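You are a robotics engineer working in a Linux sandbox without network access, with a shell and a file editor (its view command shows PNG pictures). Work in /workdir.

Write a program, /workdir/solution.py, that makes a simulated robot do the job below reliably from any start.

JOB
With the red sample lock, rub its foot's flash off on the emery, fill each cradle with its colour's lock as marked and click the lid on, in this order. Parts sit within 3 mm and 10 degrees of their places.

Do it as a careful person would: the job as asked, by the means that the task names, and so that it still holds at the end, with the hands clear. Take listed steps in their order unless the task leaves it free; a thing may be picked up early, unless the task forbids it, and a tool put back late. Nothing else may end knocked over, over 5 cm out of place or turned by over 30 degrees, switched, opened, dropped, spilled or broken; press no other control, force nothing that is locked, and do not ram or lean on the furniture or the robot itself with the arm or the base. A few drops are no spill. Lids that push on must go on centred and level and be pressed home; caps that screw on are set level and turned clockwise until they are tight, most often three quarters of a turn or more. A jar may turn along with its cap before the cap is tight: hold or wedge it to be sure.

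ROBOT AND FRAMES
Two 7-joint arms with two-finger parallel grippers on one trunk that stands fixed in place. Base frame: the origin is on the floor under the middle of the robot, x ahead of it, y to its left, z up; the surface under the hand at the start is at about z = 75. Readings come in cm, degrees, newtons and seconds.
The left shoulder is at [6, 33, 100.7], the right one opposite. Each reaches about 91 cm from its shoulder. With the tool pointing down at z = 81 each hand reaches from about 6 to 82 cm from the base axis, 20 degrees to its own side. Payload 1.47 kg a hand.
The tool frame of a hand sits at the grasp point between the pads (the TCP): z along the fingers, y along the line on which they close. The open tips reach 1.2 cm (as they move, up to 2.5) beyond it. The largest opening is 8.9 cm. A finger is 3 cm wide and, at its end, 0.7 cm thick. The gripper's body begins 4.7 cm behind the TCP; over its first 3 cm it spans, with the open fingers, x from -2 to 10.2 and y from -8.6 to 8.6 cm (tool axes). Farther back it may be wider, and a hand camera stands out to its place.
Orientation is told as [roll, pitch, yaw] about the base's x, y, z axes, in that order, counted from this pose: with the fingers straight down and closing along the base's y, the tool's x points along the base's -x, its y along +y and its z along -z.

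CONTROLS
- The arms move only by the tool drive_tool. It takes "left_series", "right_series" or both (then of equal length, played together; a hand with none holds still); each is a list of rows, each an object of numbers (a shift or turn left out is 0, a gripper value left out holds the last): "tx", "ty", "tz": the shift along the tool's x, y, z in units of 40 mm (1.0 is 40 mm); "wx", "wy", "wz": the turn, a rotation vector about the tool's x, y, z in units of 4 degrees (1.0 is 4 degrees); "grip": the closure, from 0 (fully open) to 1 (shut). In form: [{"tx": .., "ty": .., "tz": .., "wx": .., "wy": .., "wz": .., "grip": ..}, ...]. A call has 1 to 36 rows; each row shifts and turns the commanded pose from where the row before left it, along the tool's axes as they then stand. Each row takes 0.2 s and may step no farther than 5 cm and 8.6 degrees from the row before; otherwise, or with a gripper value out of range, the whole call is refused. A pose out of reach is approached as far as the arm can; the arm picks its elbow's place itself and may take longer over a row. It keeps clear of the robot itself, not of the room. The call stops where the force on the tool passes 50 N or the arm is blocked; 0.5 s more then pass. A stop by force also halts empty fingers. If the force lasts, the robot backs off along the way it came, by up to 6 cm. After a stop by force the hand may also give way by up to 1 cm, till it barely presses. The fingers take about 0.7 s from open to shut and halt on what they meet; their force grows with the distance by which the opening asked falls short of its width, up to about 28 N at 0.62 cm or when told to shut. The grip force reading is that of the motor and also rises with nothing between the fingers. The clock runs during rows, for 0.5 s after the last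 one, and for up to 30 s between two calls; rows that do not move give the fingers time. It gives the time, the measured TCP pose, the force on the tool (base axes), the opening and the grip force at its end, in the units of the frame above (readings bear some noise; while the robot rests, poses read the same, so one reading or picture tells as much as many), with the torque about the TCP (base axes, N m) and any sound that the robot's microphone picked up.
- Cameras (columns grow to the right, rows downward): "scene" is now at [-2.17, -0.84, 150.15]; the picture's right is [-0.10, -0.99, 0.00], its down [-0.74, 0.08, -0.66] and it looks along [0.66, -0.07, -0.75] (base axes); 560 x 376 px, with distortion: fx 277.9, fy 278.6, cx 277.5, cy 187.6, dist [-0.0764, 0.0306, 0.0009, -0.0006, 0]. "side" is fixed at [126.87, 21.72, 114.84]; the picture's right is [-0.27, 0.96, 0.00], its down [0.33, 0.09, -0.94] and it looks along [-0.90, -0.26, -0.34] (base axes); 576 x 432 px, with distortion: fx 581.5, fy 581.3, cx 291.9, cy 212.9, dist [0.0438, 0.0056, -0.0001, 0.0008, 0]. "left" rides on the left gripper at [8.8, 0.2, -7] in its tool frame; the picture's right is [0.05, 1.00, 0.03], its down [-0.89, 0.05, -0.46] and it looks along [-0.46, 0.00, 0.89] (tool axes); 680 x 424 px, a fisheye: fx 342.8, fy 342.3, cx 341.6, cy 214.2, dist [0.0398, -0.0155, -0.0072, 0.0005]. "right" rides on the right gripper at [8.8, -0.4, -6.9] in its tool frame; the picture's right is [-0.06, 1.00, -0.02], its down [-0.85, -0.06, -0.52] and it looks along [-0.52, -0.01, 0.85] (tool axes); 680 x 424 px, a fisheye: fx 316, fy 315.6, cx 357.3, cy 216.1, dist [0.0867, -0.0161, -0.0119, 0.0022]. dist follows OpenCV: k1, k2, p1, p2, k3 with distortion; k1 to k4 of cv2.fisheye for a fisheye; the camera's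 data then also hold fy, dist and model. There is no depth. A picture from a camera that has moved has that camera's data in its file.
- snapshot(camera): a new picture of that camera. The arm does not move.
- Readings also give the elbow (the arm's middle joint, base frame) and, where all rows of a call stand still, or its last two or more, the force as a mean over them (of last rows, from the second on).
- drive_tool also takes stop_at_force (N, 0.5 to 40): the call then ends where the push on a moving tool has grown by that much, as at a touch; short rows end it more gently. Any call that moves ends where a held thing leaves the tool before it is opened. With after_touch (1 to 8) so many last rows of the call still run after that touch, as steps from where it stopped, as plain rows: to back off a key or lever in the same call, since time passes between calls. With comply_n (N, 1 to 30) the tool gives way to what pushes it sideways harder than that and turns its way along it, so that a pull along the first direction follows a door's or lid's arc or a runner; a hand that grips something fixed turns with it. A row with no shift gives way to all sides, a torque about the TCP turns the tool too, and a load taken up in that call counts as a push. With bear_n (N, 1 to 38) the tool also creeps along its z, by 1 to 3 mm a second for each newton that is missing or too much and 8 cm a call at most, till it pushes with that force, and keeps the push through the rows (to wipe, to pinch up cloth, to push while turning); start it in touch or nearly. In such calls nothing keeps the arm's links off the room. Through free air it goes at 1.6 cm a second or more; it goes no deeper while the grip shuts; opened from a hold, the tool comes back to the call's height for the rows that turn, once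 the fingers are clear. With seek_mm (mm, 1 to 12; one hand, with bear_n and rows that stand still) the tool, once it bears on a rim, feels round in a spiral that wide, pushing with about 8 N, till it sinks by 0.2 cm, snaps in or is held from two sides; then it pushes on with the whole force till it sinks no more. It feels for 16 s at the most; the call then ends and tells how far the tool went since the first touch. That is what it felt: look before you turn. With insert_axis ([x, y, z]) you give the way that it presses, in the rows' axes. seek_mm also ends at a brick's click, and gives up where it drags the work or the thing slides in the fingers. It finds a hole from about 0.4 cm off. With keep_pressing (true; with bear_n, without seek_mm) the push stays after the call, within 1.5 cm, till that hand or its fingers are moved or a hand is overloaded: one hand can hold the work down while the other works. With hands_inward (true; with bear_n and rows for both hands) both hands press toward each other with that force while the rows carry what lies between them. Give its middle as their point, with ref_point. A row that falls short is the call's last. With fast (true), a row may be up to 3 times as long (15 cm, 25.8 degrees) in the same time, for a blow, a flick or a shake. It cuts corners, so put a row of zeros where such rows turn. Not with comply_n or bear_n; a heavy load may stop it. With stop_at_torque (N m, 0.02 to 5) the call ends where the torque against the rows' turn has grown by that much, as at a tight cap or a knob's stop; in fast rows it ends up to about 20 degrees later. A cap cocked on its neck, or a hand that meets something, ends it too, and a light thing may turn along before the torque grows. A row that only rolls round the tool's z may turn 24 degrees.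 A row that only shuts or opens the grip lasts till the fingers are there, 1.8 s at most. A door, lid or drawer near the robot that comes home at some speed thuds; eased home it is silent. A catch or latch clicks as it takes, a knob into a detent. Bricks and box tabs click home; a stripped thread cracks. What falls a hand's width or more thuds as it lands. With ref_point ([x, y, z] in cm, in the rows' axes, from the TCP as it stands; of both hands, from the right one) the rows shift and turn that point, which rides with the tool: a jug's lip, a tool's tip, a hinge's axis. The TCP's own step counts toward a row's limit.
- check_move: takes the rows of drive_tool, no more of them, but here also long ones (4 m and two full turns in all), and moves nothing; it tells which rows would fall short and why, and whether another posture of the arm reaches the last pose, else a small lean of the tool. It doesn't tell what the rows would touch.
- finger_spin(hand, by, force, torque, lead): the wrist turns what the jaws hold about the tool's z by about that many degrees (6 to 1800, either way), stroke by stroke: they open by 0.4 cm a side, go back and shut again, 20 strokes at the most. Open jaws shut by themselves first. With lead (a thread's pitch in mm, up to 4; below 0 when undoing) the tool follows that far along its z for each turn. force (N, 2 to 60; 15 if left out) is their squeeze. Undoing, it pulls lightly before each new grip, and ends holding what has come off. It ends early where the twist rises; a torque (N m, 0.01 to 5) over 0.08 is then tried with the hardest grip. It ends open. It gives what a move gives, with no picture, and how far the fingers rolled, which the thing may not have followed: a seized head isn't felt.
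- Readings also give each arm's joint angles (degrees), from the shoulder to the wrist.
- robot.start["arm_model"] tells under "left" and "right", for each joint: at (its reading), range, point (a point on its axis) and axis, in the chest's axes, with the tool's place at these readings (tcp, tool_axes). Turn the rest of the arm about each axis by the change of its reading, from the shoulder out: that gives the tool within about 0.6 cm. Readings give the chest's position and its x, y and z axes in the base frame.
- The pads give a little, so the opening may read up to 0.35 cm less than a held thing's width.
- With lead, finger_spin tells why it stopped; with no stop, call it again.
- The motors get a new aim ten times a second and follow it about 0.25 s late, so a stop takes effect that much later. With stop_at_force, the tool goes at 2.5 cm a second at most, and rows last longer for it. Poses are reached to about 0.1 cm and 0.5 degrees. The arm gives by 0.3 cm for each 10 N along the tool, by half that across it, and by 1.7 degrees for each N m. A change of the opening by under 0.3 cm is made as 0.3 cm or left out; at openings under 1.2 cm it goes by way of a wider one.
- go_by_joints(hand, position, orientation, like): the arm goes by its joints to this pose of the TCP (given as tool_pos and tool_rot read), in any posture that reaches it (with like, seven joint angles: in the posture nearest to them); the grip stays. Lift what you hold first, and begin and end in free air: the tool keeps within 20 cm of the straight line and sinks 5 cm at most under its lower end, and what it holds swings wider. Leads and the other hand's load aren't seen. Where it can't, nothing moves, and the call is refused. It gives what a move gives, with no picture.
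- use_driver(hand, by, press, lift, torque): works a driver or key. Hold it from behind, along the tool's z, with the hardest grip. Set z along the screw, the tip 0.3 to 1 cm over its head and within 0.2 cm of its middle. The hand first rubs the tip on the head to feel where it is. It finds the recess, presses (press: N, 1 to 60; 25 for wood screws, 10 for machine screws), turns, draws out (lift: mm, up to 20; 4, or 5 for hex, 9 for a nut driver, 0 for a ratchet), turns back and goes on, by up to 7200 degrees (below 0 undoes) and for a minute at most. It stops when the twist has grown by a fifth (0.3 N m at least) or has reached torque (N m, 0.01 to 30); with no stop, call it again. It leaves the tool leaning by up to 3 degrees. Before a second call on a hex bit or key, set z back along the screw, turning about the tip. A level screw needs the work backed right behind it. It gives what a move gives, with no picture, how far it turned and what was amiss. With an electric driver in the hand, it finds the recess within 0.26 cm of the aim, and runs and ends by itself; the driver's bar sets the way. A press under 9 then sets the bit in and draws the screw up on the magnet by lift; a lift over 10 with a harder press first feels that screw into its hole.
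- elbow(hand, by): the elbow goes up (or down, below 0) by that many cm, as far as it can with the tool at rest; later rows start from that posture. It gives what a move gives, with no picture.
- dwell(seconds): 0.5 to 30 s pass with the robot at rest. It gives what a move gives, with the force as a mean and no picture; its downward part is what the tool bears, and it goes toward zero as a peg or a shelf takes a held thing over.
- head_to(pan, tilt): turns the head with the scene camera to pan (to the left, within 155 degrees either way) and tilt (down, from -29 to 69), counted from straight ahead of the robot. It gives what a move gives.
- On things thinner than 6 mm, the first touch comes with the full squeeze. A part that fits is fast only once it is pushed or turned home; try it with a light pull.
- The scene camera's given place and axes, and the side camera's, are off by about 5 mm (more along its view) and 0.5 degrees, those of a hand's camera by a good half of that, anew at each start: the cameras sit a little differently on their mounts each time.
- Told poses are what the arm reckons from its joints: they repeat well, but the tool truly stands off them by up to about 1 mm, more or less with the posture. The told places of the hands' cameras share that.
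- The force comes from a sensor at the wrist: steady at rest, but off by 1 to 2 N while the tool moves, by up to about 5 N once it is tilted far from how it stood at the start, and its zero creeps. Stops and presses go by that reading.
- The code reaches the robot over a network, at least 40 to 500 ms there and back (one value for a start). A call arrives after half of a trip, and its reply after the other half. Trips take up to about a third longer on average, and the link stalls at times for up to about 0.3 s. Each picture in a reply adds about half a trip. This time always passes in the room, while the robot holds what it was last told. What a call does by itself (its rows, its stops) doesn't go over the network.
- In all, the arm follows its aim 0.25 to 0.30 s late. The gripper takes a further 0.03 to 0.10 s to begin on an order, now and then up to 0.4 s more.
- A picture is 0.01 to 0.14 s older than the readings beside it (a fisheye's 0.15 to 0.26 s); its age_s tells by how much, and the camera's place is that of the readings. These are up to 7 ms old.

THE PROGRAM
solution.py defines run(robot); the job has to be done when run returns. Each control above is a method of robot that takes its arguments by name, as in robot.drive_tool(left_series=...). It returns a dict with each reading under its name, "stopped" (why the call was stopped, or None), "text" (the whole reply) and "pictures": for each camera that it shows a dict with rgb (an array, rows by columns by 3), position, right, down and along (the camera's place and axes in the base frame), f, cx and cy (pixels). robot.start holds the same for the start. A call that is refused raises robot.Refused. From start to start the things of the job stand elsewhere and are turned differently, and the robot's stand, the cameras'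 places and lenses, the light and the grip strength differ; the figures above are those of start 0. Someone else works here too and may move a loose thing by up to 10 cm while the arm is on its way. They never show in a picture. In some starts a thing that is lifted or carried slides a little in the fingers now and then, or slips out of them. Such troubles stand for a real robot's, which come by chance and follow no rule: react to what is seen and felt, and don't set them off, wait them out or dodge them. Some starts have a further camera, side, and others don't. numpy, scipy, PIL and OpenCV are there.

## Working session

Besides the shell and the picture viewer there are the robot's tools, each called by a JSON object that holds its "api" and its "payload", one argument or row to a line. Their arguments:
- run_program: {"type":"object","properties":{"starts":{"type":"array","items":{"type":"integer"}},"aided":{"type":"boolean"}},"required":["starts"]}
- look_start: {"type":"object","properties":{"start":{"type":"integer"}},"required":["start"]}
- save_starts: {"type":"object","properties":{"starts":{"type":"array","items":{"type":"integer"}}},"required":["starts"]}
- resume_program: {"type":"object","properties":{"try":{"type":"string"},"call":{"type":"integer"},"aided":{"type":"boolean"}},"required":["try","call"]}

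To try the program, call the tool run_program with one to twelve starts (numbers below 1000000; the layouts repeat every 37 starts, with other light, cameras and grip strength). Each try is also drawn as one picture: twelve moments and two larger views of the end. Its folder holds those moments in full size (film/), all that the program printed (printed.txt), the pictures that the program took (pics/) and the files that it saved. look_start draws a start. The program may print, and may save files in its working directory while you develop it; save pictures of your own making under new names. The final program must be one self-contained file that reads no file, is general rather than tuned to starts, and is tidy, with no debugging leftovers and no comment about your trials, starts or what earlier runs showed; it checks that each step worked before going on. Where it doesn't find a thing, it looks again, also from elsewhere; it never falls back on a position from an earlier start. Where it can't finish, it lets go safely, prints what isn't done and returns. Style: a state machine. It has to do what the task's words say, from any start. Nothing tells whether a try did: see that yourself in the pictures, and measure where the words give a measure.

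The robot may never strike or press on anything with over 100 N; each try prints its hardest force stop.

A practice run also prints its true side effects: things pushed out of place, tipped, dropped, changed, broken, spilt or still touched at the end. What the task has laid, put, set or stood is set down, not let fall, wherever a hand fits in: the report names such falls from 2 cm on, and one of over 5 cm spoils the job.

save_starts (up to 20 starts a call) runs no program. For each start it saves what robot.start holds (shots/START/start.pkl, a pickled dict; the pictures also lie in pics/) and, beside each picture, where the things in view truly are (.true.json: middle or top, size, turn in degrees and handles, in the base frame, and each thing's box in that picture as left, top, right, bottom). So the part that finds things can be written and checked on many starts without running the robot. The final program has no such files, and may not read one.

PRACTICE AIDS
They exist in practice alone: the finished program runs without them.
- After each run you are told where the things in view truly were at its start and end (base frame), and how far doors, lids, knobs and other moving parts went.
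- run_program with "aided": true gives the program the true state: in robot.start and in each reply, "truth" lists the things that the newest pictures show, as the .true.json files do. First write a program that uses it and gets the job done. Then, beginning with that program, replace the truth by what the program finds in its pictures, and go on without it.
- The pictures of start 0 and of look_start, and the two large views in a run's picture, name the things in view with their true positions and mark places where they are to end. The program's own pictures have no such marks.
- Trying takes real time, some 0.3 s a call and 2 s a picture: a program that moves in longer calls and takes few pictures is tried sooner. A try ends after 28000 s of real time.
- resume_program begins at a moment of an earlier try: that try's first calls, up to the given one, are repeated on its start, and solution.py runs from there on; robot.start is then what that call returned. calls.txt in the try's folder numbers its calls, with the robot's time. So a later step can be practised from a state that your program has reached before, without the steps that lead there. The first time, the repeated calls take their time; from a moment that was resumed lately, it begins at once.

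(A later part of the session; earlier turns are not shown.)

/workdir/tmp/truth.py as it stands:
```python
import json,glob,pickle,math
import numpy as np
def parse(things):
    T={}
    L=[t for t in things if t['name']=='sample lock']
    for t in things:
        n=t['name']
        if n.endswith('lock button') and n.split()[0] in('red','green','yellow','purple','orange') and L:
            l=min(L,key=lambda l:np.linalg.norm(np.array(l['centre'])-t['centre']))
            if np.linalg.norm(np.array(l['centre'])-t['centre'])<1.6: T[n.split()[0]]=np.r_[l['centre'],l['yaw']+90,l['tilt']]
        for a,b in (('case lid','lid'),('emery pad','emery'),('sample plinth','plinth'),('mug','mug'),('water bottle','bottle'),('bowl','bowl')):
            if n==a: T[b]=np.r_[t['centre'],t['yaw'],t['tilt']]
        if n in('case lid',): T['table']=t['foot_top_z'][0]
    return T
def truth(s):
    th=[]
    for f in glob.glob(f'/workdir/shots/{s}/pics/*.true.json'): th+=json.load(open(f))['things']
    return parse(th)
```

```bash
cd /workdir && cat mk.sh && wc -l src/*.py && cat src/a_geo.py src/b_view.py
```

```text
#!/bin/sh
# dev build: sources + debugging hooks
(cat src/*.py; echo; echo; sed -n '/^def parse/,/^    return T/p' tmp/truth.py; cat dev/dbg.py) > solution.py
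python3 -m py_compile solution.py
  107 src/a_geo.py
  251 src/b_view.py
  142 src/c_fit.py
  177 src/d_arm.py
  251 src/e_bench.py
  504 src/f_job.py
 1432 total
"""Rub the flash off the red lock, fill the plinth's cradles and click the lid on.

Lengths are in cm and angles in degrees. A thing's "place" is (x, y, z, yaw): the middle of its
underside and the way its long axis points (a lock's: toward its button).
"""
import copy
import itertools
import math

import cv2
import numpy as np
from scipy import linalg, ndimage
from scipy.optimize import linear_sum_assignment, linprog
from scipy.spatial import ConvexHull
from scipy.spatial.transform import Rotation

UP = np.array([0.0, 0.0, 1.0])
TOOL_DOWN = np.diag([-1.0, 1.0, -1.0])
ROUGH_TABLE = 75.0

# Each colour's usual hue, and the mix of R, G and B in which it stands out from a pale ground.
HUES = {'red': 0, 'orange': 23, 'yellow': 52, 'green': 136, 'purple': 256}
MIXES = {'red': (1, -.6, -.4), 'orange': (1, 0, -1), 'yellow': (.5, .5, -1),
         'green': (-.8, 1, -.2), 'purple': (.1, -1, .9)}
DARK = (-.4, -.4, -.4)

SIZES = {'plinth': (16.0, 5.4, 2.6), 'lid': (16.0, 5.4, 2.7), 'emery': (12.0, 7.0, 1.4),
         **{colour: (2.3, 1.05, 1.05) for colour in HUES}}
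LOCK_RADIUS = 0.525
LOCK_DRUMS = ((-1.15, 0.47, LOCK_RADIUS), (0.47, 0.93, 0.39), (0.93, 1.15, 0.49))  # from, to, radius
CRADLE_PITCH, CRADLE_Y = 2.8, 0.6
DECK, SEAT, CRADLE_TOP = 0.92, 1.45, 1.9  # heights over the table
LID_HOME = 0.3  # the height of the lid's rim on the plinth

NARROW, WIDE = 1.9, 7.4  # openings for a lock and for the lid
HOVER = 4.0
SAG = 1.0  # room for the lid to slide down in the fingers
RUB_TILT, RUB_FORCE, STROKE = 73, 6, 2.2


# ---------------------------------------------------------------- geometry

def turn(axis, degrees):
    return Rotation.from_euler(axis, degrees, degrees=True).as_matrix()


def downward(yaw, tilt=0.0):
    """Tool axes with the fingers down; a positive tilt raises the camera's side."""
    return turn('z', yaw) @ TOOL_DOWN @ turn('y', tilt)


def angle_between(axes, other):
    return math.degrees(Rotation.from_matrix(axes.T @ other).magnitude())


def wrap(degrees, period=360):
    return (degrees + period / 2) % period - period / 2


def heading(vector):
    return math.degrees(math.atan2(vector[1], vector[0]))


def to_world(place, points):
    return np.asarray(points, float) @ turn('z', place[3]).T + place[:3]


def to_local(place, points):
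    return (np.asarray(points, float) - place[:3]) @ turn('z', place[3])


def box(xs, ys, zs):
    return np.array(list(itertools.product(xs, ys, zs)), float)


def tip_length(width):
    """How far the fingertips reach beyond the TCP at this opening."""
    return math.sqrt(5.5 ** 2 - (width / 2 - 0.9) ** 2) - 3.004


def fingertips(width):
    return box((-1.5, 0, 1.5), (-width / 2 - 0.7, width / 2 + 0.7), [tip_length(width)])


def footprint(name, place, count=2):
    """A grid of points over the ground that a thing stands on."""
    shares = np.linspace(-0.5, 0.5, count)
    return to_world(place, box(shares, shares, [0]) * SIZES[name])


def gap_to(name, place, points):
    """Level distance of points from a thing's footprint."""
    beyond = np.abs(to_local(place, points)[..., :2]) - np.array(SIZES[name][:2]) / 2
    return np.linalg.norm(np.maximum(beyond, 0), axis=-1)


def resting_pose(lid, plinth):
    """How high the middle of a lid's rim is, and how it leans, where it lies on table and plinth."""
    rim = footprint('lid', np.zeros(4), 21)
    rim = rim[(np.abs(rim[:, :2]) > np.array(SIZES['lid'][:2]) / 2 - 0.01).any(1)]
    points = to_world(lid, rim)
    on_locks = (np.abs(to_local(plinth, points)[:, :2] - [0, CRADLE_Y]) < [2.25 * CRADLE_PITCH, 1.4]).all(1)
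    ground = np.where(on_locks, SEAT + 2 * LOCK_RADIUS, DECK * (gap_to('plinth', plinth, points) == 0))
    *slope, height = linprog(UP, A_ub=-(rim + UP), b_ub=-ground, bounds=(None, None)).x
    return height, turn('xy', np.degrees(np.arcsin([slope[1], -slope[0]])))


# ---------------------------------------------------------------- pictures

class View:
    """One picture of a hand's fisheye camera."""

    def __init__(self, picture, tool_pos, tool_axes, width):
        self.rgb = np.asarray(picture['rgb'], np.float32)
        self.origin = np.array(picture['position'], float)
        self.axes = Rotation.from_matrix(
            np.array([picture['right'], picture['down'], picture['along']], float).T).as_matrix()
        self.focal = np.array([picture['f'], picture['fy']])
        self.centre = np.array([picture['cx'], picture['cy']])
        self.lens = np.r_[picture['dist'][3::-1], 1.0]
        self.tool_pos, self.tool_axes, self.width = tool_pos, tool_axes, width
        self.open = self._open_pixels(width)
        self._balance()

    def _open_pixels(self, width):
        """Where the picture shows the room: inside the lens's circle and off the fingers."""
        mask = np.zeros(self.rgb.shape[:2], np.uint8)
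        cv2.circle(mask, tuple(self.centre.astype(int).tolist()), int(1.05 * self.focal[0]), 1, -1)
        mask[:3], mask[-3:], mask[:, :3], mask[:, -3:] = 0, 0, 0, 0
        for side in (-1, 1):
            for ys, zs in (((-0.1, 0.9), (0, tip_length(width) + 0.1)), ((-0.1, 1.5), (-3, tip_length(width) - 1.5)),
                           ((-0.3, 3.5), (-6, tip_length(width) - 4.3))):
                corners = box((-1.6, 0, 1.7), side * (width / 2 + np.array(ys)), np.linspace(*zs, 3))
                pixels = self.project(corners @ self.tool_axes.T + self.tool_pos)
                cv2.fillConvexPoly(mask, cv2.convexHull(pixels.round().astype(np.int32)), 0)
        return cv2.erode(mask, np.ones((9, 9), np.uint8))

    def _balance(self):
        """Scale the colours so that the pale cloth reads about (1, 1, 1) whatever the light."""
        pixels = self.rgb[self.open > 0][::7]
        pale = pixels[pixels.mean(1) >= np.percentile(pixels.mean(1), 35)]
        unclipped = pale[pale.max(1) < 250]
        cast = np.median(unclipped if len(unclipped) > 0.1 * len(pale) else pale, axis=0) + 1
        white = cast / cast.mean() * (np.percentile(pale.mean(1), 60) + 1)
        self.rgb = np.minimum(self.rgb / white, 255 / white.max()).astype(np.float32)

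    def corrected(self, error):
        """This view with the camera shifted and turned along its own axes."""
        view = copy.copy(self)
        view.origin = self.origin + self.axes @ error[:3]
        view.axes = self.axes @ Rotation.from_rotvec(np.radians(error[3:])).as_matrix()
        return view

    def from_tool(self):
        """This view in the tool's frame, the fingers included."""
        view = copy.copy(self)
        view.origin, view.axes = (self.origin - self.tool_pos) @ self.tool_axes, self.tool_axes.T @ self.axes
        view.open = np.pad(np.ones_like(self.open)[4:-4, 4:-4], 4)
        return view

    def project(self, points):
        local = (np.asarray(points, float) - self.origin) @ self.axes
        radius = np.hypot(local[..., 0], local[..., 1]) + 1e-12
        angle = np.minimum(np.arctan2(radius, local[..., 2]), 1.4)
        scale = angle * np.polyval(self.lens, angle * angle) / radius
        return local[..., :2] * scale[..., None] * self.focal + self.centre

    def shows(self, pixels):
        return ndimage.map_coordinates(self.open, [pixels[..., 1], pixels[..., 0]], order=0) > 0

    def sample(self, points):
        """The colours at a grid of points in the room, and which of them are in view."""
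        pixels = self.project(points).astype(np.float32)
        return cv2.remap(self.rgb, pixels, None, cv2.INTER_LINEAR), self.shows(pixels)


class Plan:
    """A view laid out on a level plane, as if seen from above: rows along y, columns along x."""

    def __init__(self, view, z, cells):
        height = view.origin[2] - z
        middle = view.origin[:2] + view.axes[:2, 2] * height * 0.7
        self.cell = 3.2 * height / cells
        self.corner, self.z = middle - self.cell * cells / 2, z
        steps = np.arange(cells) * self.cell
        self.xs, self.ys = np.meshgrid(self.corner[0] + steps, self.corner[1] + steps)
        self.rgb, self.seen = view.sample(np.dstack([self.xs, self.ys, np.full_like(self.xs, z)]))

    def point(self, column, row):
        return np.r_[self.corner + self.cell * np.array([column, row]), self.z]


def colour_patches(view, z):
    """The vivid patches about as big as a lock or a cradle, as (hue, place, length, width)."""
    plan = Plan(view, z, 720)
    hue, saturation, value = cv2.split(cv2.cvtColor(cv2.GaussianBlur(plan.rgb, (0, 0), 1), cv2.COLOR_RGB2HSV))
    vivid = (saturation > np.where(np.abs(hue - 200) < 110, 0.28, 0.38)) & (saturation * value > 0.1) & plan.seen
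    seam = np.zeros_like(vivid)
    for axis in (0, 1):
        seam |= (np.abs(wrap(np.roll(hue, 2, axis) - np.roll(hue, -2, axis))) > 16) \
            & np.roll(vivid, 2, axis) & np.roll(vivid, -2, axis)
    labels, _ = ndimage.label(ndimage.binary_opening(ndimage.binary_fill_holes(vivid & ~seam)))
    patches = []
    for label, window in enumerate(ndimage.find_objects(labels), 1):
        inside = labels[window] == label
        if 0.7 < inside.sum() * plan.cell ** 2 < 10:
            cells = np.argwhere(inside)[:, ::-1] + [window[1].start, window[0].start]
            spread, axes = np.linalg.eigh(np.cov(cells.T))
            width, length = np.sqrt(12 * np.abs(spread)) * plan.cell
            place = np.r_[plan.point(*cells.mean(0)), heading(axes[:, 1])]
            mean = plan.rgb[window][inside].mean(0)[None, None]
            patches.append((float(cv2.cvtColor(mean, cv2.COLOR_RGB2HSV)[0, 0, 0]), place, length, width))
    return patches


def lettering(view, place):
    """How much fine print there is along the plinth's -y side."""
    xs, ys = np.meshgrid(np.arange(-5, 5, 0.05), np.arange(-1.9, -1.3, 0.05))
    rgb, seen = view.sample(to_world(place, np.dstack([xs, ys, np.full_like(xs, DECK)])))
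    line = rgb.max(2).mean(0)
    fine = ndimage.gaussian_filter1d(line, 1) - ndimage.gaussian_filter1d(line, 4)
    return np.median(np.abs(fine) * seen.all(0) * (np.ptp(rgb, axis=2).max(0) < 0.25))


def spot_plinth(view, table):
    """Both ways to read the row of cradles, as (the plinth's place, the colours along its +x)."""
    cradles = [(hue, place[:2]) for hue, place, length, width in colour_patches(view, table + 1.5)
               if 2.4 < length < 5 and 1.0 < width < 3]
    readings = []
    for (_, first), (_, last) in itertools.permutations(cradles, 2):
        hues = [hue for spot in np.linspace(first, last, 5) for hue, middle in cradles
                if np.linalg.norm(middle - spot) < 0.7]
        if len(hues) == 5 and abs(np.linalg.norm(last - first) / (4 * CRADLE_PITCH) - 1) < 0.15:
            _, matches = linear_sum_assignment(wrap(np.subtract.outer(hues, list(HUES.values()))) ** 2)
            place = np.r_[(first + last) / 2, table, heading(last - first)]
            place[:3] = to_world(place, [0, -CRADLE_Y, 0])
            readings.append((place, [list(HUES)[match] for match in matches]))
    return readings


def spot_locks(view, table):
    """The hues and rough places (either way round) of what looks like a coloured lock lying free."""
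    ring = 2.2 * turn('z', np.arange(0, 360, 15)[:, None])[:, :, 0]
    locks = []
    for hue, place, length, width in colour_patches(view, table + LOCK_RADIUS):
        around, seen = view.sample((place[:3] + ring)[None])
        free = (seen & (around.min(2) > 0.35) & (np.ptp(around, axis=2) < 0.25)).mean() > 0.5
        steep = np.linalg.norm((place[:3] - view.origin)[:2]) < 1.3 * (view.origin[2] - table)
        if 1.6 < length < 3.3 and 0.7 < width < 1.7 and free and steep:
            locks.append((hue, place - [0, 0, LOCK_RADIUS, 0]))
    return locks


def spot_block(view, table, name, plinth):
    """The place of the lid or the emery, a dark block with four straight edges not far from the
    plinth, and how sure that is."""
    length, width, height = SIZES[name]
    plan = Plan(view, table, int(13 * (view.origin[2] - table)))
    size, cell = len(plan.rgb), plan.cell
    shade = np.log(np.clip(cv2.GaussianBlur(plan.rgb, (0, 0), 0.8), 0.15, 1.2))
    level, cool = shade.mean(2), shade[..., 1:].mean(2) - shade[..., 0]
    grey = (np.ptp(shade, axis=2) < 0.55) & (level > -1.6)
    if name == 'lid':
        filling = np.clip((cool - np.median(cool[plan.seen & grey & (level > -0.3)])) / 0.05, 0, 1)
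        darkness = 2 * cool - level
    else:
        filling = np.clip((-level - 0.1) / 0.15, 0, 1) * (shade[..., 2] - shade[..., 0] < 0.02)
        darkness = -level
    near = np.clip(((50 if name == 'lid' else 42) - np.hypot(plan.xs - plinth[0], plan.ys - plinth[1])) / 12, 0, 1)
    layers = np.dstack([darkness, filling * grey, plan.seen, near]).astype(np.float32)
    eye = (view.origin[:2] - plan.corner) / cell
    grow = (view.origin[2] - table) / (view.origin[2] - table - height)
    best, place = 0, None
    halves = np.array([length, width]) / 2 / cell
    for yaw in range(0, 180, 4):
        spin = turn('z', yaw)[:2, :2]
        start = size / 2 - spin @ [size / 2, size / 2]
        foot, top = (cv2.warpAffine(layers, np.c_[spin * scale, eye + (start - eye) * scale], (size, size),
                                    flags=cv2.INTER_LINEAR | cv2.WARP_INVERSE_MAP) for scale in (1, grow))
        sides = []
        for axis in (0, 1):
            strip = (1, int(1.8 * halves[1])) if axis == 0 else (int(1.8 * halves[0]), 1)
            ahead = np.indices((size, size))[1 - axis] - ((eye - start) @ spin)[axis]
            for sign in (-1, 1):
                edges = []
                for layer in (foot, top):
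                    step = np.roll(layer[..., 0], sign, 1 - axis) - np.roll(layer[..., 0], -sign, 1 - axis)
                    edge = cv2.blur(np.where(layer[..., 2] > 0.99, np.clip(step / 0.15, 0, 1), 0.3), strip)
                    edges.append(np.roll(edge, -sign * round(halves[axis]), 1 - axis))
                sides.append(np.where((sign * ahead < -halves[axis]) & (name == 'lid'), *edges))
        inside = cv2.blur(np.where(top[..., 2] > 0.99, top[..., 1], 0.3), tuple((1.7 * halves).astype(int).tolist()))
        scores = inside * (np.min(sides, axis=0) + np.mean(sides, axis=0)) / 2 * foot[..., 3]
        _, score, _, peak = cv2.minMaxLoc(0.8 * scores + 0.2 * cv2.GaussianBlur(scores, (0, 0), 1.5))
        if score > best:
            best, place = score, np.r_[plan.point(*(start + spin @ peak)), yaw]
    return place, best


def necking(view, place):
    """How much slimmer a lock is ahead of its middle than behind: positive if its button is ahead."""
    xs, ys = np.meshgrid([-0.75, -0.65, -0.55, 0.55, 0.65, 0.75], np.arange(-0.8, 0.81, 0.02))
    rgb, _ = view.sample(to_world(place, np.dstack([xs, ys, np.full_like(xs, LOCK_RADIUS)])))
    saturation = np.ptp(rgb, axis=2) / (rgb.max(2) + 0.02)
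    ground, body = np.median(saturation[np.abs(ys) > 0.7]), np.median(saturation[np.abs(ys) < 0.3])
    widths = np.clip(2 * (saturation - ground) / max(body - ground, 0.05) - 0.5, 0, 1)
    widths = np.where(np.abs(ys) < 0.25, 1, widths).sum(0) * 0.02
    return widths[:3].mean() - widths[3:].mean()


def held_shift(view, colour, offset, axes):
    """How far ahead of its place in this grasp a lock sits, by where its colour ends."""
    view, shifts, edges = view.from_tool(), np.arange(-1, 1.01, 0.02), 0
    eye = axes @ view.origin + offset
    for end, radius in (LOCK_DRUMS[0][::2], LOCK_DRUMS[2][1:]):
        xs, ys = np.meshgrid(end + shifts, (-0.2, 0, 0.2))
        zs = LOCK_RADIUS - np.sign((eye[0] - xs) * end) * (radius - 0.03 - ys ** 2)
        rgb = view.sample((np.dstack([xs, ys, zs]) - offset) @ axes)[0].mean(0)
        tint = np.clip(rgb @ MIXES[colour] / (rgb.max(1) + 0.08), 0, 0.45)
        edges += np.maximum(-np.sign(end) * ndimage.gaussian_filter1d(tint, 6, order=1, mode='nearest'), 0)
    shift = shifts[edges.argmax()]
    return shift - np.clip(0.4 * shift, -0.1, 0.1)  # a small reading is partly noise


def find_neck(view, place):
    """How plainly a lock's neck shows near this place in a cradle, and how far ahead of it the lock
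    lies. The pockets beside the neck are darker than the barrel, the button's head and the neck."""
    xs, ys = np.meshgrid(np.arange(-0.6, 1.85, 0.03), np.arange(-0.69, 0.7, 0.03))
    rgb, seen = view.sample(to_world(place, np.dstack([xs, ys, np.full_like(xs, LOCK_RADIUS)])))
    shade = np.log(rgb.max(2) + 0.1) * seen.all()
    finds = []
    for ahead, aside in itertools.product(np.linspace(-0.7, 0.7, 29), (-0.12, -0.06, 0, 0.06, 0.12)):
        x, y = xs - ahead, ys - aside
        barrel, neck, head = (np.abs(x - middle) < half for middle, half in ((0.3, 0.12), (0.69, 0.16), (1.04, 0.07)))
        sides = [np.abs(y - side) < 0.08 for side in (-0.44, 0.44)]
        depths = [min(shade[zone].mean() for zone in (barrel & side, head & side, neck & (np.abs(y) < 0.2)))
                  - shade[neck & side].mean() for side in sides]
        finds.append((np.mean(depths), ahead))
    return max(finds)


def flash_left(view, place):
    """How far the flash's pale nub and ring stand out on the red lock's foot, seen from behind.
    Both are narrow, unlike a lamp's sheen."""
    foot = LOCK_DRUMS[0][0]
    arc = turn('x', np.arange(-60, 61, 6)[:, None])[:, :, 2]
    over_rim = np.arange(-0.3, 0.26, 0.025)
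    rim = arc[:, None] * (LOCK_RADIUS + np.minimum(over_rim, 0))[:, None]
    rim[..., 0] = foot + np.maximum(over_rim, 0)
    ys, zs = np.meshgrid(np.arange(-0.3, 0.31, 0.025), np.arange(-0.2, 0.21, 0.025))
    ridges = []
    for points, weight in ((rim, 0.6), (np.dstack([np.full_like(ys, foot), ys, zs]), 1.0)):
        rgb, _ = view.sample(to_world(place, points + UP * LOCK_RADIUS))
        pale = ndimage.gaussian_filter(rgb[..., 1], (1.5, 1.2)) / np.median(rgb[:, -1, 0])
        ridge = pale[:, 6:-6] - np.maximum(pale[:, :-12], pale[:, 12:])
        ridges.append(weight * np.percentile(ridge.max(1), 75))
    return max(ridges)
```

```bash
cd /workdir && cat src/c_fit.py src/d_arm.py
```

```text
# ---------------------------------------------------------------- fitting shapes to outlines
# A shape is a list of convex parts: (corners, colour mix). A part with no mix only hides others.

def solve(misses, values, tolerance):
    """Gauss-Newton steps that give little weight to misses beyond the tolerance."""
    for _ in range(5):
        now = misses(values)
        slopes = np.transpose([misses(values + step) - now for step in np.eye(len(values)) * 1e-4]) * 1e4
        weights = 1 / np.hypot(1, now / tolerance)
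        values = values - np.linalg.lstsq(slopes * weights[:, None], now * weights, rcond=None)[0]
    return values


def lock_shape(mix, place=np.zeros(4)):
    circle = turn('x', np.arange(0, 360, 18)[:, None])[:, :, 1]
    return [(to_world(place, np.vstack([circle * radius + [x, 0, LOCK_RADIUS] for x in ends])), mix)
            for *ends, radius in LOCK_DRUMS]


def seat(index):
    """The place of a lock in this cradle, in the plinth's frame."""
    return np.array([(index - 2) * CRADLE_PITCH, CRADLE_Y, SEAT, -90])


def plinth_shape(order, filled):
    shape = []
    for index, colour in enumerate(order):
        for ys, zs in (((-1.55, 1.55), (DECK, 1.72)), ((-1.55, -1.35), (1.72, CRADLE_TOP)),
                       ((1.35, 1.55), (1.72, CRADLE_TOP))):
            shape.append((box((-0.725, 0.725), ys, zs) + seat(index)[:3] * [1, 1, 0], MIXES[colour]))
        if colour in filled:
            shape += lock_shape(None, seat(index))
    return shape


def lid_shape():
    return [(box((-0.5, 0.5), (-0.5, 0.5), (0, 1)) * SIZES['lid'], (-2.5, 0.3, 1.5))]


def emery_shape():
    return [(box((-5.85, 5.85), (-3.35, 3.35), (1.3, SIZES['emery'][2])), DARK)]


def finger_shape(width):
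    """Each finger's pad, plate and rib, and the knuckle that hides their roots."""
    parts = ((1.43, (0, 0.19), (-3.5, -0.17), DARK), (1.6, (0.19, 0.69), (-3.5, -0.26), DARK),
             (0.7, (0.69, 1.43), (-3.5, -1.055), DARK), (1.6, (-0.15, 1.45), (-6, -3.2), None))
    return [(box((-half, half), side * (width / 2 + np.array(ys)), tip_length(width) + np.array(zs)), mix)
            for side in (-1, 1) for half, ys, zs, mix in parts]


def outline(view, shape, place):
    """Points on the shape's outline (in its own frame), their outward normals in the picture, their mixes."""
    eye = to_local(place, view.origin)
    facing = Rotation.align_vectors([-eye], [UP])[0].as_matrix()

    def flat(points):
        local = (points - eye) @ facing
        return local[:, :2] / local[:, 2:] * view.focal[0]

    hulls = [ConvexHull(flat(corners)) for corners, _ in shape]
    found = []
    for (corners, mix), hull in zip(shape, hulls):
        if mix is None:
            continue
        ring = np.r_[hull.vertices, hull.vertices[0]]
        run = np.r_[0, np.cumsum(np.linalg.norm(np.diff(hull.points[ring], axis=0), axis=1))]
        marks = np.arange(1, run[-1] - 0.1, 2.0)
        points, ahead = (np.transpose([np.interp(marks + step, run, column) for column in corners[ring].T])
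                         for step in (0, 0.01))
        just_outside = flat(points) + (flat(ahead) - flat(points))[:, ::-1] * [150, -150]
        free = np.ones(len(points), bool)
        for other in hulls:
            free &= (just_outside @ other.equations[:, :2].T + other.equations[:, 2]).max(1) > 0
        along = view.project(to_world(place, ahead)) - view.project(to_world(place, points))
        normals = along[:, ::-1] * [1, -1] / np.linalg.norm(along, axis=1, keepdims=True)
        found.append(np.c_[points, normals, np.tile(mix, (len(points), 1))][free])
    return np.split(np.vstack(found), [3, 5], axis=1)


class Edges:
    """The edges that a picture has within `reach` pixels of a shape's outline."""

    def __init__(self, view, shape, place, reach):
        points, normals, mixes = outline(view, shape, place)
        pixels = view.project(to_world(place, points))
        steps = np.arange(-reach - 1, reach + 1.1, 0.5)
        across = (pixels[:, None] + normals[:, None] * steps[:, None]).astype(np.float32)
        profiles = (cv2.remap(view.rgb, across, None, cv2.INTER_LINEAR) * mixes[:, None]).sum(2)
        falls = -2 * ndimage.gaussian_filter1d(profiles, 1.4, axis=1, order=1, mode='nearest')
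        peaks = falls[:, 2:-2].argmax(1) + 2
        before, top, after = (falls[np.arange(len(peaks)), peaks + step] for step in (-1, 0, 1))
        offsets = steps[peaks] + np.clip((before - after) / (before - 2 * top + after - 1e-9), -1, 1) / 4
        shown = view.shows(pixels)
        good = shown & (top > 0.03) & (top >= before) & (top >= after)
        self.points, self.normals = points[good], normals[good]
        self.pixels = (pixels + normals * offsets[:, None])[good]
        self.expected = (normals.T * np.where(shown, 1, 0.15)) @ normals

    def misses(self, view, place):
        return ((view.project(to_world(place, self.points)) - self.pixels) * self.normals).sum(1)

    def support(self, view, place):
        """The share of the outline that the edges bear out, in the direction where it is least."""
        if len(self.points) < 15:
            return 0.0
        misses = self.misses(view, place)
        close = np.exp(-(misses - np.clip(np.median(misses), -1, 1)) ** 2)
        return linalg.eigvalsh((self.normals.T * close) @ self.normals, self.expected)[0]


def fit_shape(view, shape, place, reaches=(8, 5, 3, 2), free_height=False):
    """Refine a place; also gives the picture's support for it."""
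    free = np.diag([1.0, 1.0, float(free_height), 10.0])
    for reach in reaches:
        edges = Edges(view, shape, place, reach)
        # The fifth unknown is how far blur draws all edges inward.
        step = solve(lambda step: np.r_[edges.misses(view, place + free @ step[:4]) - step[4], step],
                     np.zeros(5), reach / 3)
        place = place + free @ step[:4]
    return place, edges.support(view, place)


def fit_lock(view, colour, rough):
    """A lock's place, the right way round, and the support for it."""
    shape = lock_shape(MIXES[colour])
    place, _ = fit_shape(view, shape, rough, (8, 5))
    return fit_shape(view, shape, place + [0, 0, 0, 180 * (necking(view, place) < 0)])


def fit_camera(views):
    """How a camera sits off its told place, from the fingers in its pictures; and the support."""
    error, origin = np.zeros(6), np.zeros(4)
    views = [view.from_tool() for view in views]
    for reach in (22, 16, 10, 6, 4, 2):
        edges = [Edges(view.corrected(error), finger_shape(view.width), origin, reach) for view in views]
        error = solve(lambda error: np.concatenate(
            [found.misses(view.corrected(error), origin) for view, found in zip(views, edges)]
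            + [np.repeat(error * [0.2, 0.2, 0.2, 1, 1, 1], 100)]), error, reach / 3)
    return error, min(found.support(view.corrected(error), origin) for view, found in zip(views, edges))


# ---------------------------------------------------------------- arms

class Setback(Exception):
    """A step did not work; the state machine decides what to do about it."""


def row_of(step):
    """A row for drive_tool from a shift (cm) and a turn (degrees) in the tool's axes."""
    return dict(zip(('tx', 'ty', 'tz', 'wx', 'wy', 'wz'), (step / 4).tolist()))


class Chain:
    """An arm's kinematics, for many postures at once (joint angles in radians)."""

    def __init__(self, start, side):
        model, chest = start['arm_model'][side], np.array(start['chest axes']).T
        self.at = np.radians(model['at'])
        self.low, self.high = np.radians(np.array(model['range']) + [14, -14]).T
        self.low[3] = math.radians(46)  # keeps the elbow short of straight
        self.points = np.array(model['point']) @ chest.T + start['chest position']
        self.axes = np.array(model['axis']) @ chest.T
        self.tcp = chest @ model['tcp'] + start['chest position']
        self.tool = Rotation.from_matrix(chest @ np.array(model['tool_axes']).T).as_matrix()
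        self.shoulder = self.points[0]

    def forward(self, joints):
        """The TCP, the tool's axes, and each joint's point and axis."""
        spin, shift, points, axes = np.eye(3)[None], np.zeros((len(joints), 3)), [], []
        for point, axis, angle in zip(self.points, self.axes, (joints - self.at).T):
            points.append(spin @ point + shift)
            spin = spin @ Rotation.from_rotvec(np.outer(angle, axis)).as_matrix()
            axes.append(spin @ axis)
            shift = points[-1] - spin @ point
        return spin @ self.tcp + shift, spin @ self.tool, np.stack(points, 1), np.stack(axes, 1)

    def inverse(self, positions, orientations):
        """Elbow-up postures for these poses, and which of them reach well within the joints' ranges."""
        joints = np.tile(np.radians([0, 20, 0, 90, 0, 70, 0]), (len(positions), 1))
        offsets = positions - self.shoulder
        joints[:, 0] = np.arctan2(offsets[:, 1], offsets[:, 0]) * np.sign(self.axes[0, 2])
        moving = [0, 1, 3, 4, 5, 6]
        for count in range(24):
            tcp, tool, points, axes = self.forward(joints)
            if count == 0:
                rest = tool.transpose(0, 2, 1) @ orientations
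                roll = np.arctan2(rest[:, 1, 0] - rest[:, 0, 1], rest[:, 0, 0] + rest[:, 1, 1])
                joints[:, 6] = roll * np.sign(self.axes[6] @ self.tool[:, 2])
                continue
            miss = np.c_[(positions - tcp) / 30,
                         Rotation.from_matrix(orientations @ tool.transpose(0, 2, 1)).as_rotvec()]
            rates = np.concatenate([np.cross(axes, tcp[:, None] - points) / 30, axes], 2)[:, moving]
            step = np.linalg.solve(rates @ rates.transpose(0, 2, 1) + 2e-3 * np.eye(6), rates @ miss[..., None])[..., 0]
            joints[:, moving] += step * np.minimum(1, 0.4 / (np.abs(step).max(1, keepdims=True) + 1e-9))
            joints[:, :6] = np.clip(joints[:, :6], self.low[:6], self.high[:6])
            joints[:, 6] = wrap(joints[:, 6], 2 * np.pi)
        return joints, (np.linalg.norm(miss, axis=1) < 2e-3) & (np.abs(joints[:, 6]) < self.high[6])

    def balls(self, joints, width):
        """Middles and radii of balls that stand for the arm; the first six are the fingertips."""
        half = width / 2
        hand = np.r_[fingertips(width), box((-1.5, 1.5), (-half - 1.5, half + 1.5), [-1]),
                     box((-2, 2), (-half - 4.2, half + 4.2), [-4.7]),
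                     box((-3.7, 3.7), (-6, 0, 6), [-8.5]), box((7.5, 10.5), (-2.5, 2.5), [-6]),
                     box([12], (-2.5, 2.5), [-10]), box([-6], (-2, 0, 2), (-8.5, -10.5, -12.5))]
        wrist = box([0], [0], (-15, -19, -23, -27))
        tcp, tool, points, _ = self.forward(joints)
        middles = np.concatenate([np.r_[hand, wrist] @ tool.transpose(0, 2, 1) + tcp[:, None],
                                  np.linspace(points[:, 5], points[:, 3], 4, axis=1)], 1)
        return middles, np.r_[np.zeros(len(hand)), np.full(4, 4.6), np.full(4, 6.5)]


class Arm:
    """One arm's readings and plain moves. `readings` is shared by both arms."""

    def __init__(self, robot, side, readings):
        self.robot, self.side, self.readings = robot, side, readings
        self.chain = Chain(robot.start, side)
        self.camera_error, self.calibrated = np.zeros(6), False
        self.sounds = []
        self.last_view = self._view(robot.start['pictures'][side])

    @property
    def position(self):
        return np.array(self.readings[self.side + '_tool_pos'], float)

    @property
    def axes(self):
        return turn('xyz', self.readings[self.side + '_tool_rot']) @ TOOL_DOWN

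    @property
    def joints(self):
        return np.radians(self.readings[self.side + '_joint angles'])

    @property
    def width(self):
        return self.readings[self.side + '_width']

    @property
    def force(self):
        return np.array(self.readings[self.side + '_wrist_force'], float)

    def drive(self, rows, **options):
        for first in range(0, len(rows), 36):
            reply = self.robot.drive_tool(**{self.side + '_series': rows[first:first + 36]}, **options)
            self.readings.update(reply)
            self.sounds += [reply['heard']] if reply.get('heard') else []
            if reply['stopped']:
                break
        return reply

    def rows(self, poses, step):
        """Rows that lead from the present pose through these poses."""
        rows, here, axes = [], self.position, self.axes
        for position, orientation in poses:
            spin = Rotation.from_matrix(axes.T @ orientation).as_rotvec()
            count = math.ceil(max(np.linalg.norm(position - here) / step, angle_between(axes, orientation) / 8, 1))
            for _ in range(count):
                rows.append(row_of(np.r_[axes.T @ (position - here), np.degrees(spin)] / count))
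                axes = axes @ Rotation.from_rotvec(spin / count).as_matrix()
            here = position
        return rows

    def is_at(self, position, axes, cm, degrees):
        return np.linalg.norm(self.position - position) < cm and angle_between(self.axes, axes) < degrees

    def follow(self, poses, step=3.5):
        reply = self.drive(self.rows(poses, step))
        if reply['stopped'] or not self.is_at(*poses[-1], 1.0, 4):
            raise Setback(f"the {self.side} hand fell short: {reply['stopped']}")

    def move(self, position, axes=None, step=2.0):
        self.follow([(position, self.axes if axes is None else axes)], step)

    def rise(self, height):
        self.drive(self.rows([(self.position + UP * height, self.axes)], 1.5))

    def settle(self, position, axes):
        """Go to a pose nearby as exactly as the arm can."""
        for _ in range(3):
            if not self.is_at(position, axes, 0.04, 0.2):
                self.move(position, axes)

    def approach(self, position, axes):
        """Come straight down to a pose, stopping at anything in the way."""
        self.settle(np.r_[position[:2], self.position[2]], axes)
        if self.drive(self.rows([(position, axes)], 0.4), stop_at_force=5)['stopped']:
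            raise Setback('something is in the way')
        self.settle(position, axes)

    def touch(self, depth, force=2.5):
        """Sink by up to `depth`; tells whether something was met."""
        return bool(self.drive(self.rows([(self.position - UP * depth, self.axes)], 0.07),
                               stop_at_force=force)['stopped'])

    def bear(self, rows, force, **options):
        """Play rows while pushing straight down."""
        return self.drive(rows, bear_n=force, insert_axis=(self.axes.T @ -UP).tolist(), **options)

    def open_to(self, width):
        if abs(self.width - width) > 0.15:
            self.drive([{'grip': 1 - width / 8.89}])

    def jump(self, position, axes):
        """Go by the joints, high over the table, into the elbow-up posture."""
        joints, _ = self.chain.inverse(position[None], axes[None])
        angles = Rotation.from_matrix(axes @ TOOL_DOWN).as_euler('xyz', degrees=True)
        self.readings.update(self.robot.go_by_joints(hand=self.side, position=position.tolist(),
                                                     orientation=angles.tolist(), like=np.degrees(joints[0]).tolist()))

    def _view(self, picture):
        return View(picture, self.position, self.axes, self.width).corrected(self.camera_error)

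    def look(self):
        self.last_view = self._view(self.robot.snapshot(camera=self.side)['pictures'][self.side])
        return self.last_view
```

```bash
cd /workdir && cat src/e_bench.py
```

```text
# ---------------------------------------------------------------- grasps
# A grasp is the tool's position and axes in the frame of the thing, and a cost.

def leaning_grasp(flip, tilt, corner_x, corner_z, width, cost, roll=0):
    """A grasp across the thing, given by where the fingertips' lowest corners are."""
    axes = downward(flip, tilt)
    offset = [corner_x, 0, corner_z] - axes @ [1.5 if tilt < 0 else -1.5, 0, tip_length(width)]
    pivot = UP * LOCK_RADIUS
    return turn('x', roll) @ (offset - pivot + UP * abs(roll) * 0.03) + pivot, turn('x', roll) @ axes, cost


def grasps_for(name):
    """A thing's grasps; the first one of a lock leaves its foot standing out, for rubbing."""
    if name == 'lid':
        grasps, width, depth, floor = [], SIZES['lid'][1], 1.6, 0.4
        variants = [(middle, 0, abs(middle) * 0.6) for middle in (0, -2, 2, -4, 4)]
    else:
        width, depth, floor = 2 * LOCK_RADIUS, 0.5, 0.0
        grasps = [leaning_grasp(180, -6, 2.38, floor, width, 9.0)]
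        variants = [(-0.25, 0, 0.0), (-0.25, -7, 4.0), (-0.25, 7, 4.0)]
    for flip, tilt, (middle, roll, cost) in itertools.product((0, 180), (0, 12, -12, 22, -22, 32, 42, 52), variants):
        slope = math.tan(math.radians(abs(tilt))) + 1e-9
        corner = (min(depth / slope, 3) - depth * slope) / 2 * (-1 if (tilt < 0) != (flip > 0) else 1)
        grasps.append(leaning_grasp(flip, tilt, middle + corner, floor, width, cost + (tilt / 25) ** 2, roll))
    return tuple(np.array(column) for column in zip(*grasps))


def pose_at(place, offsets, axes):
    return to_world(place, offsets), turn('z', place[3]) @ axes


# ---------------------------------------------------------------- the bench

class Bench:
    """What is known of the things on the table, and how the working arm moves among them."""

    def __init__(self, robot):
        readings = dict(robot.start)
        self.arms = {side: Arm(robot, side, readings) for side in ('left', 'right')}
        self.arm = None
        self.table = ROUGH_TABLE
        self.places = {}  # of the things that lie or stand free on the table
        self.held = None  # the held thing's name, and the tool's position and axes in its frame
        self.worktop = None  # points that are known to be on the table
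        self.setbacks = 0  # since the last step that was done
        head = robot.start['pictures']['scene']
        gaze = np.array(head['along'])
        self.centre = head['position'] + gaze * (self.table - head['position'][2]) / gaze[2]

    def room(self, arm, joints, width, ignore=()):
        """For each posture, how far each of the arm's balls is over whatever is under it."""
        middles, radii = arm.chain.balls(joints, width)
        ground = np.full(middles.shape[:2], self.table)
        for name, place in self.places.items():
            if name not in ignore:
                over = gap_to(name, place, middles) < 0.7 * radii + 1.2
                ground[over] = np.maximum(ground[over], place[2] + SIZES[name][2])
        return middles[..., 2] - radii - ground

    def rate(self, arm, positions, axes, width, margin, ignore=()):
        """The costs of poses: infinite where out of reach or too near something, and higher where
        the arm is cramped or comes low beyond the job's things, among whatever else stands there."""
        joints, reached = arm.chain.inverse(positions, axes)
        known = [footprint(name, place) for name, place in self.places.items()]
        known += [self.centre] + [each.chain.shoulder for each in self.arms.values()]
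        walls = ConvexHull(np.vstack(known)[:, :2]).equations
        middles, radii = arm.chain.balls(joints, width)
        beyond = (middles[..., :2] @ walls[:, :2].T + walls[:, 2]).max(2) + radii
        costs = np.maximum(beyond - 0.6 * (middles[..., 2] - self.table), 0).max(1) / 4
        slack = np.degrees(np.minimum(joints - arm.chain.low, arm.chain.high - joints))
        costs += np.maximum(1 - slack / 15, 0).sum(1)
        fits = self.room(arm, joints, width, ignore)[:, 6:].min(1) > margin
        return np.where(reached & fits, costs, np.inf), joints

    def travel(self, position, axes):
        """Go to a pose the way the joints would, but high enough to clear things and with a load kept low."""
        arm = self.arm
        goal = arm.chain.inverse(position[None], axes[None])[0][0]
        path = np.linspace(arm.joints, goal, math.ceil(np.degrees(np.abs(goal - arm.joints)).max() / 5) + 2)
        tcp, tool, _, _ = arm.chain.forward(path)
        tcp += np.linspace(arm.position - tcp[0], position - tcp[-1], len(path))
        lowest = fingertips(arm.width)
        if self.held:
            name, offset, grasp = self.held
            lowest = np.r_[lowest, (footprint(name, np.zeros(4)) - offset - UP * SAG * (name == 'lid')) @ grasp]
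            level = Rotation.from_rotvec(np.cross(tool @ grasp[2], UP)).as_matrix() @ tool
            joints, reached = arm.chain.inverse(tcp, level)
            if name == 'lid' and reached.all():
                path, tool = joints, level
        gaps = np.minimum(self.room(arm, path, arm.width).min(1) - 1,
                          (tool[:, 2] @ lowest.T).min(1) + tcp[:, 2] - self.table - HOVER)
        arm.follow([*zip(tcp - np.outer(gaps.clip(None, 5 if self.held else 0), UP), tool), (position, axes)])
        if not self.held and abs(arm.joints[2]) > 0.25 and \
                self.room(arm, np.linspace(arm.joints, goal, 9), arm.width).min() > 1.2:
            arm.jump(position, axes)

    def perch(self):
        """The pose, high over the work, by which the working arm comes and goes."""
        shoulder = self.arm.chain.shoulder
        bearing = heading(self.centre - shoulder)
        reach = np.clip(np.linalg.norm((self.centre - shoulder)[:2]), 42, 58)
        return to_world(np.r_[shoulder[:2], ROUGH_TABLE + 32, bearing], [reach, 0, 0]), downward(bearing + 180)

    def park(self, arm):
        outward = np.sign(arm.chain.shoulder[1])
        if arm is self.arm:
            self.travel(*self.perch())
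        else:
            arm.move(np.maximum(arm.position, [-np.inf, -np.inf, ROUGH_TABLE + 32]))
        arm.jump(np.array([30, 45 * outward, ROUGH_TABLE + 32]), downward(110 * outward))
        self.arm = None

    def use(self, arm):
        """Make this the working arm; the other one waits out of its way."""
        if self.arm is not arm:
            if self.arm:
                self.park(self.arm)
            self.arm = arm
            arm.open_to(NARROW)
            arm.jump(*self.perch())

    def look_at(self, points, distance, sight=-UP, yaw=None):
        """Take a picture of these points from a good pose, looking along `sight` if the arm can."""
        arm, target = self.arm, points.mean(0)
        arm.open_to(NARROW)
        last, camera = arm.last_view, arm.last_view.from_tool()
        yaws, tilts, ups, rights = np.transpose(list(itertools.product(
            range(-180, 180, 15), (-20, 0, 20), (22, 12, 2), (-25, 0, 25))))
        axes = turn('z', yaws[:, None]) @ TOOL_DOWN @ turn('y', tilts[:, None])
        sights = (axes @ camera.axes @ turn('xy', np.c_[ups, rights]))[..., 2]
        over_tips = (axes @ (camera.origin - box((-1.5, 1.5), [0], [2.5])).T)[:, 2].max(1)
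        distances = np.maximum(distance, (self.table + HOVER + over_tips - target[2]) / -sights[:, 2])
        positions = target - sights * distances[:, None] - axes @ camera.origin
        shown = last.shows(last.project((points - positions[:, None]) @ axes @ last.tool_axes.T + last.tool_pos))
        costs, joints = self.rate(arm, positions, axes, arm.width, 1.5)
        costs += np.degrees(np.arccos(np.clip(sights @ sight, -1, 1))) / 10 + distances / 3 + np.abs(rights) / 50
        costs += 25 * (1 - shown.mean(1))
        costs += np.abs(joints - arm.joints).max(1) / 2 if yaw is None else np.abs(wrap(yaws - yaw)) / 15
        best = costs.argmin()
        if costs[best] == np.inf:
            raise Setback('no pose gives a view')
        self.travel(positions[best], axes[best])
        return arm.look()

    def grasp_costs(self, arm, name, place, on=None):
        """The cost of each of a thing's grasps, were it at this place (and on that other thing)."""
        offsets, axes, _ = grasps_for(name)
        width = WIDE if name == 'lid' else NARROW
        positions, axes = pose_at(place, offsets, axes)
        costs, joints = self.rate(arm, positions, axes, width, 0.5, (name,))
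        costs[~arm.chain.inverse(positions + UP * HOVER, axes)[1]] = np.inf
        tips = arm.chain.balls(joints, width)[0][:, :6]
        for other, there in self.places.items():
            if other not in (name, on):
                costs += 25 * np.maximum(0.4 - gap_to(other, there, tips).min(1), 0)
        return costs

    def free_places(self, name):
        """Places on the worktop to set a thing down on, as handy as may be for either arm or both."""
        worktop = self.worktop
        walls = ConvexHull(worktop[:, :2]).equations
        spots = box(*[np.arange(worktop[:, k].min(), worktop[:, k].max()) for k in (0, 1)], [self.table])
        free = (spots[:, :2] @ walls[:, :2].T + walls[:, 2]).max(1) < -SIZES[name][1]
        for other, place in self.places.items():
            if other != name:
                free &= gap_to(other, place, spots) > SIZES[name][0] / 2 + 2.5
        if not free.any():
            return []
        left, right = (np.linalg.norm(spots[free] - arm.chain.shoulder, axis=1) for arm in self.arms.values())
        picks = {np.abs(reach - 55).argmin() for reach in (left, right, np.maximum(left, right))}
        return [np.r_[spots[free][pick], yaw] for pick in picks for yaw in range(0, 360, 30)]

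    def route(self, name, goal_costs):
        """The arm and grasp with which to take a thing, and the place where it has to be set down
        and taken anew (None if one grasp serves both ends). `goal_costs` rates an arm's grasps at the goal."""
        arms, own = list(self.arms.values()), grasps_for(name)[2]
        own = own + np.random.default_rng(self.setbacks).random(len(own)) * self.setbacks  # another way each time
        here = np.array([self.grasp_costs(arm, name, self.places[name]) + own + 1.5 * (arm is not self.arm)
                         for arm in arms])
        goal = np.array([goal_costs(arm) for arm in arms])
        options = [(here + goal, None)]
        if (here + goal).min() > here.min() + (goal + own).min() + 4:
            for place in self.free_places(name):
                between = np.array([self.grasp_costs(arm, name, place) for arm in arms])
                options.append((here + between + (between + goal + own).min() + 4, place))
        costs, place = min(options, key=lambda option: option[0].min())
        if costs.min() == np.inf:
            raise Setback(f'no way to carry the {name}')
        side, grasp = np.unravel_index(costs.argmin(), costs.shape)
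        return arms[side], grasp, place

    def carry(self, place, height):
        """Bring the held thing over a place."""
        position, axes = pose_at(place, *self.held[1:])
        self.travel(position + UP * height, axes)
        self.check_hold()

    def holding(self):
        return self.held and -0.35 < self.arm.width - 1.03 * SIZES[self.held[0]][1] < 0.1

    def check_hold(self):
        if not self.holding():
            raise Setback(f'the {self.held[0]} is not in the hand')

    def held_place(self):
        _, offset, grasp = self.held
        axes = self.arm.axes @ grasp.T
        return np.r_[self.arm.position - axes @ offset, heading(axes[:, 0])]

    def hover(self, name, place, offset, axes):
        self.arm.open_to(WIDE if name == 'lid' else NARROW)
        self.travel(*pose_at(place, offset + UP * HOVER, axes))

    def grip(self, name, place, offset, axes):
        """From the hover, come down round a thing and shut the fingers on it."""
        arm = self.arm
        if name == 'lid':
            arm.approach(*pose_at(place, offset, axes))
        else:
            arm.approach(*pose_at(place, offset + UP * 0.4, axes))
            arm.touch(0.8)
            log('ground', arm.position[2] - place[2] - offset[2])
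            if arm.position[2] - place[2] - offset[2] > 0.3:
                raise Setback(f'the fingers do not get down beside the {name}')
        arm.drive([{'grip': 1.0}])
        self.held = name, offset + [to_local(place, arm.position)[0] - offset[0], 0, 0], axes
        if not self.holding():
            self.let_go()
            raise Setback(f'the fingers did not shut on the {name}')
        self.places.pop(name, None)

    def lower(self, place, gap):
        """Lower the held thing from `gap` over a place until it touches; gives how high over it that was."""
        position, axes = pose_at(place, *self.held[1:])
        self.arm.approach(position + UP * gap, axes)
        self.arm.touch(gap + 0.4)
        self.check_hold()
        return self.arm.position[2] - position[2]

    def let_go(self):
        self.arm.open_to(WIDE if self.held[0] == 'lid' else NARROW - 0.2)
        self.held = None
        self.arm.rise(HOVER)

    def set_down(self, place):
        self.carry(place, HOVER)
        self.lower(place, SIZES[self.held[0]][2])
        self.places[self.held[0]] = place
        self.let_go()
```

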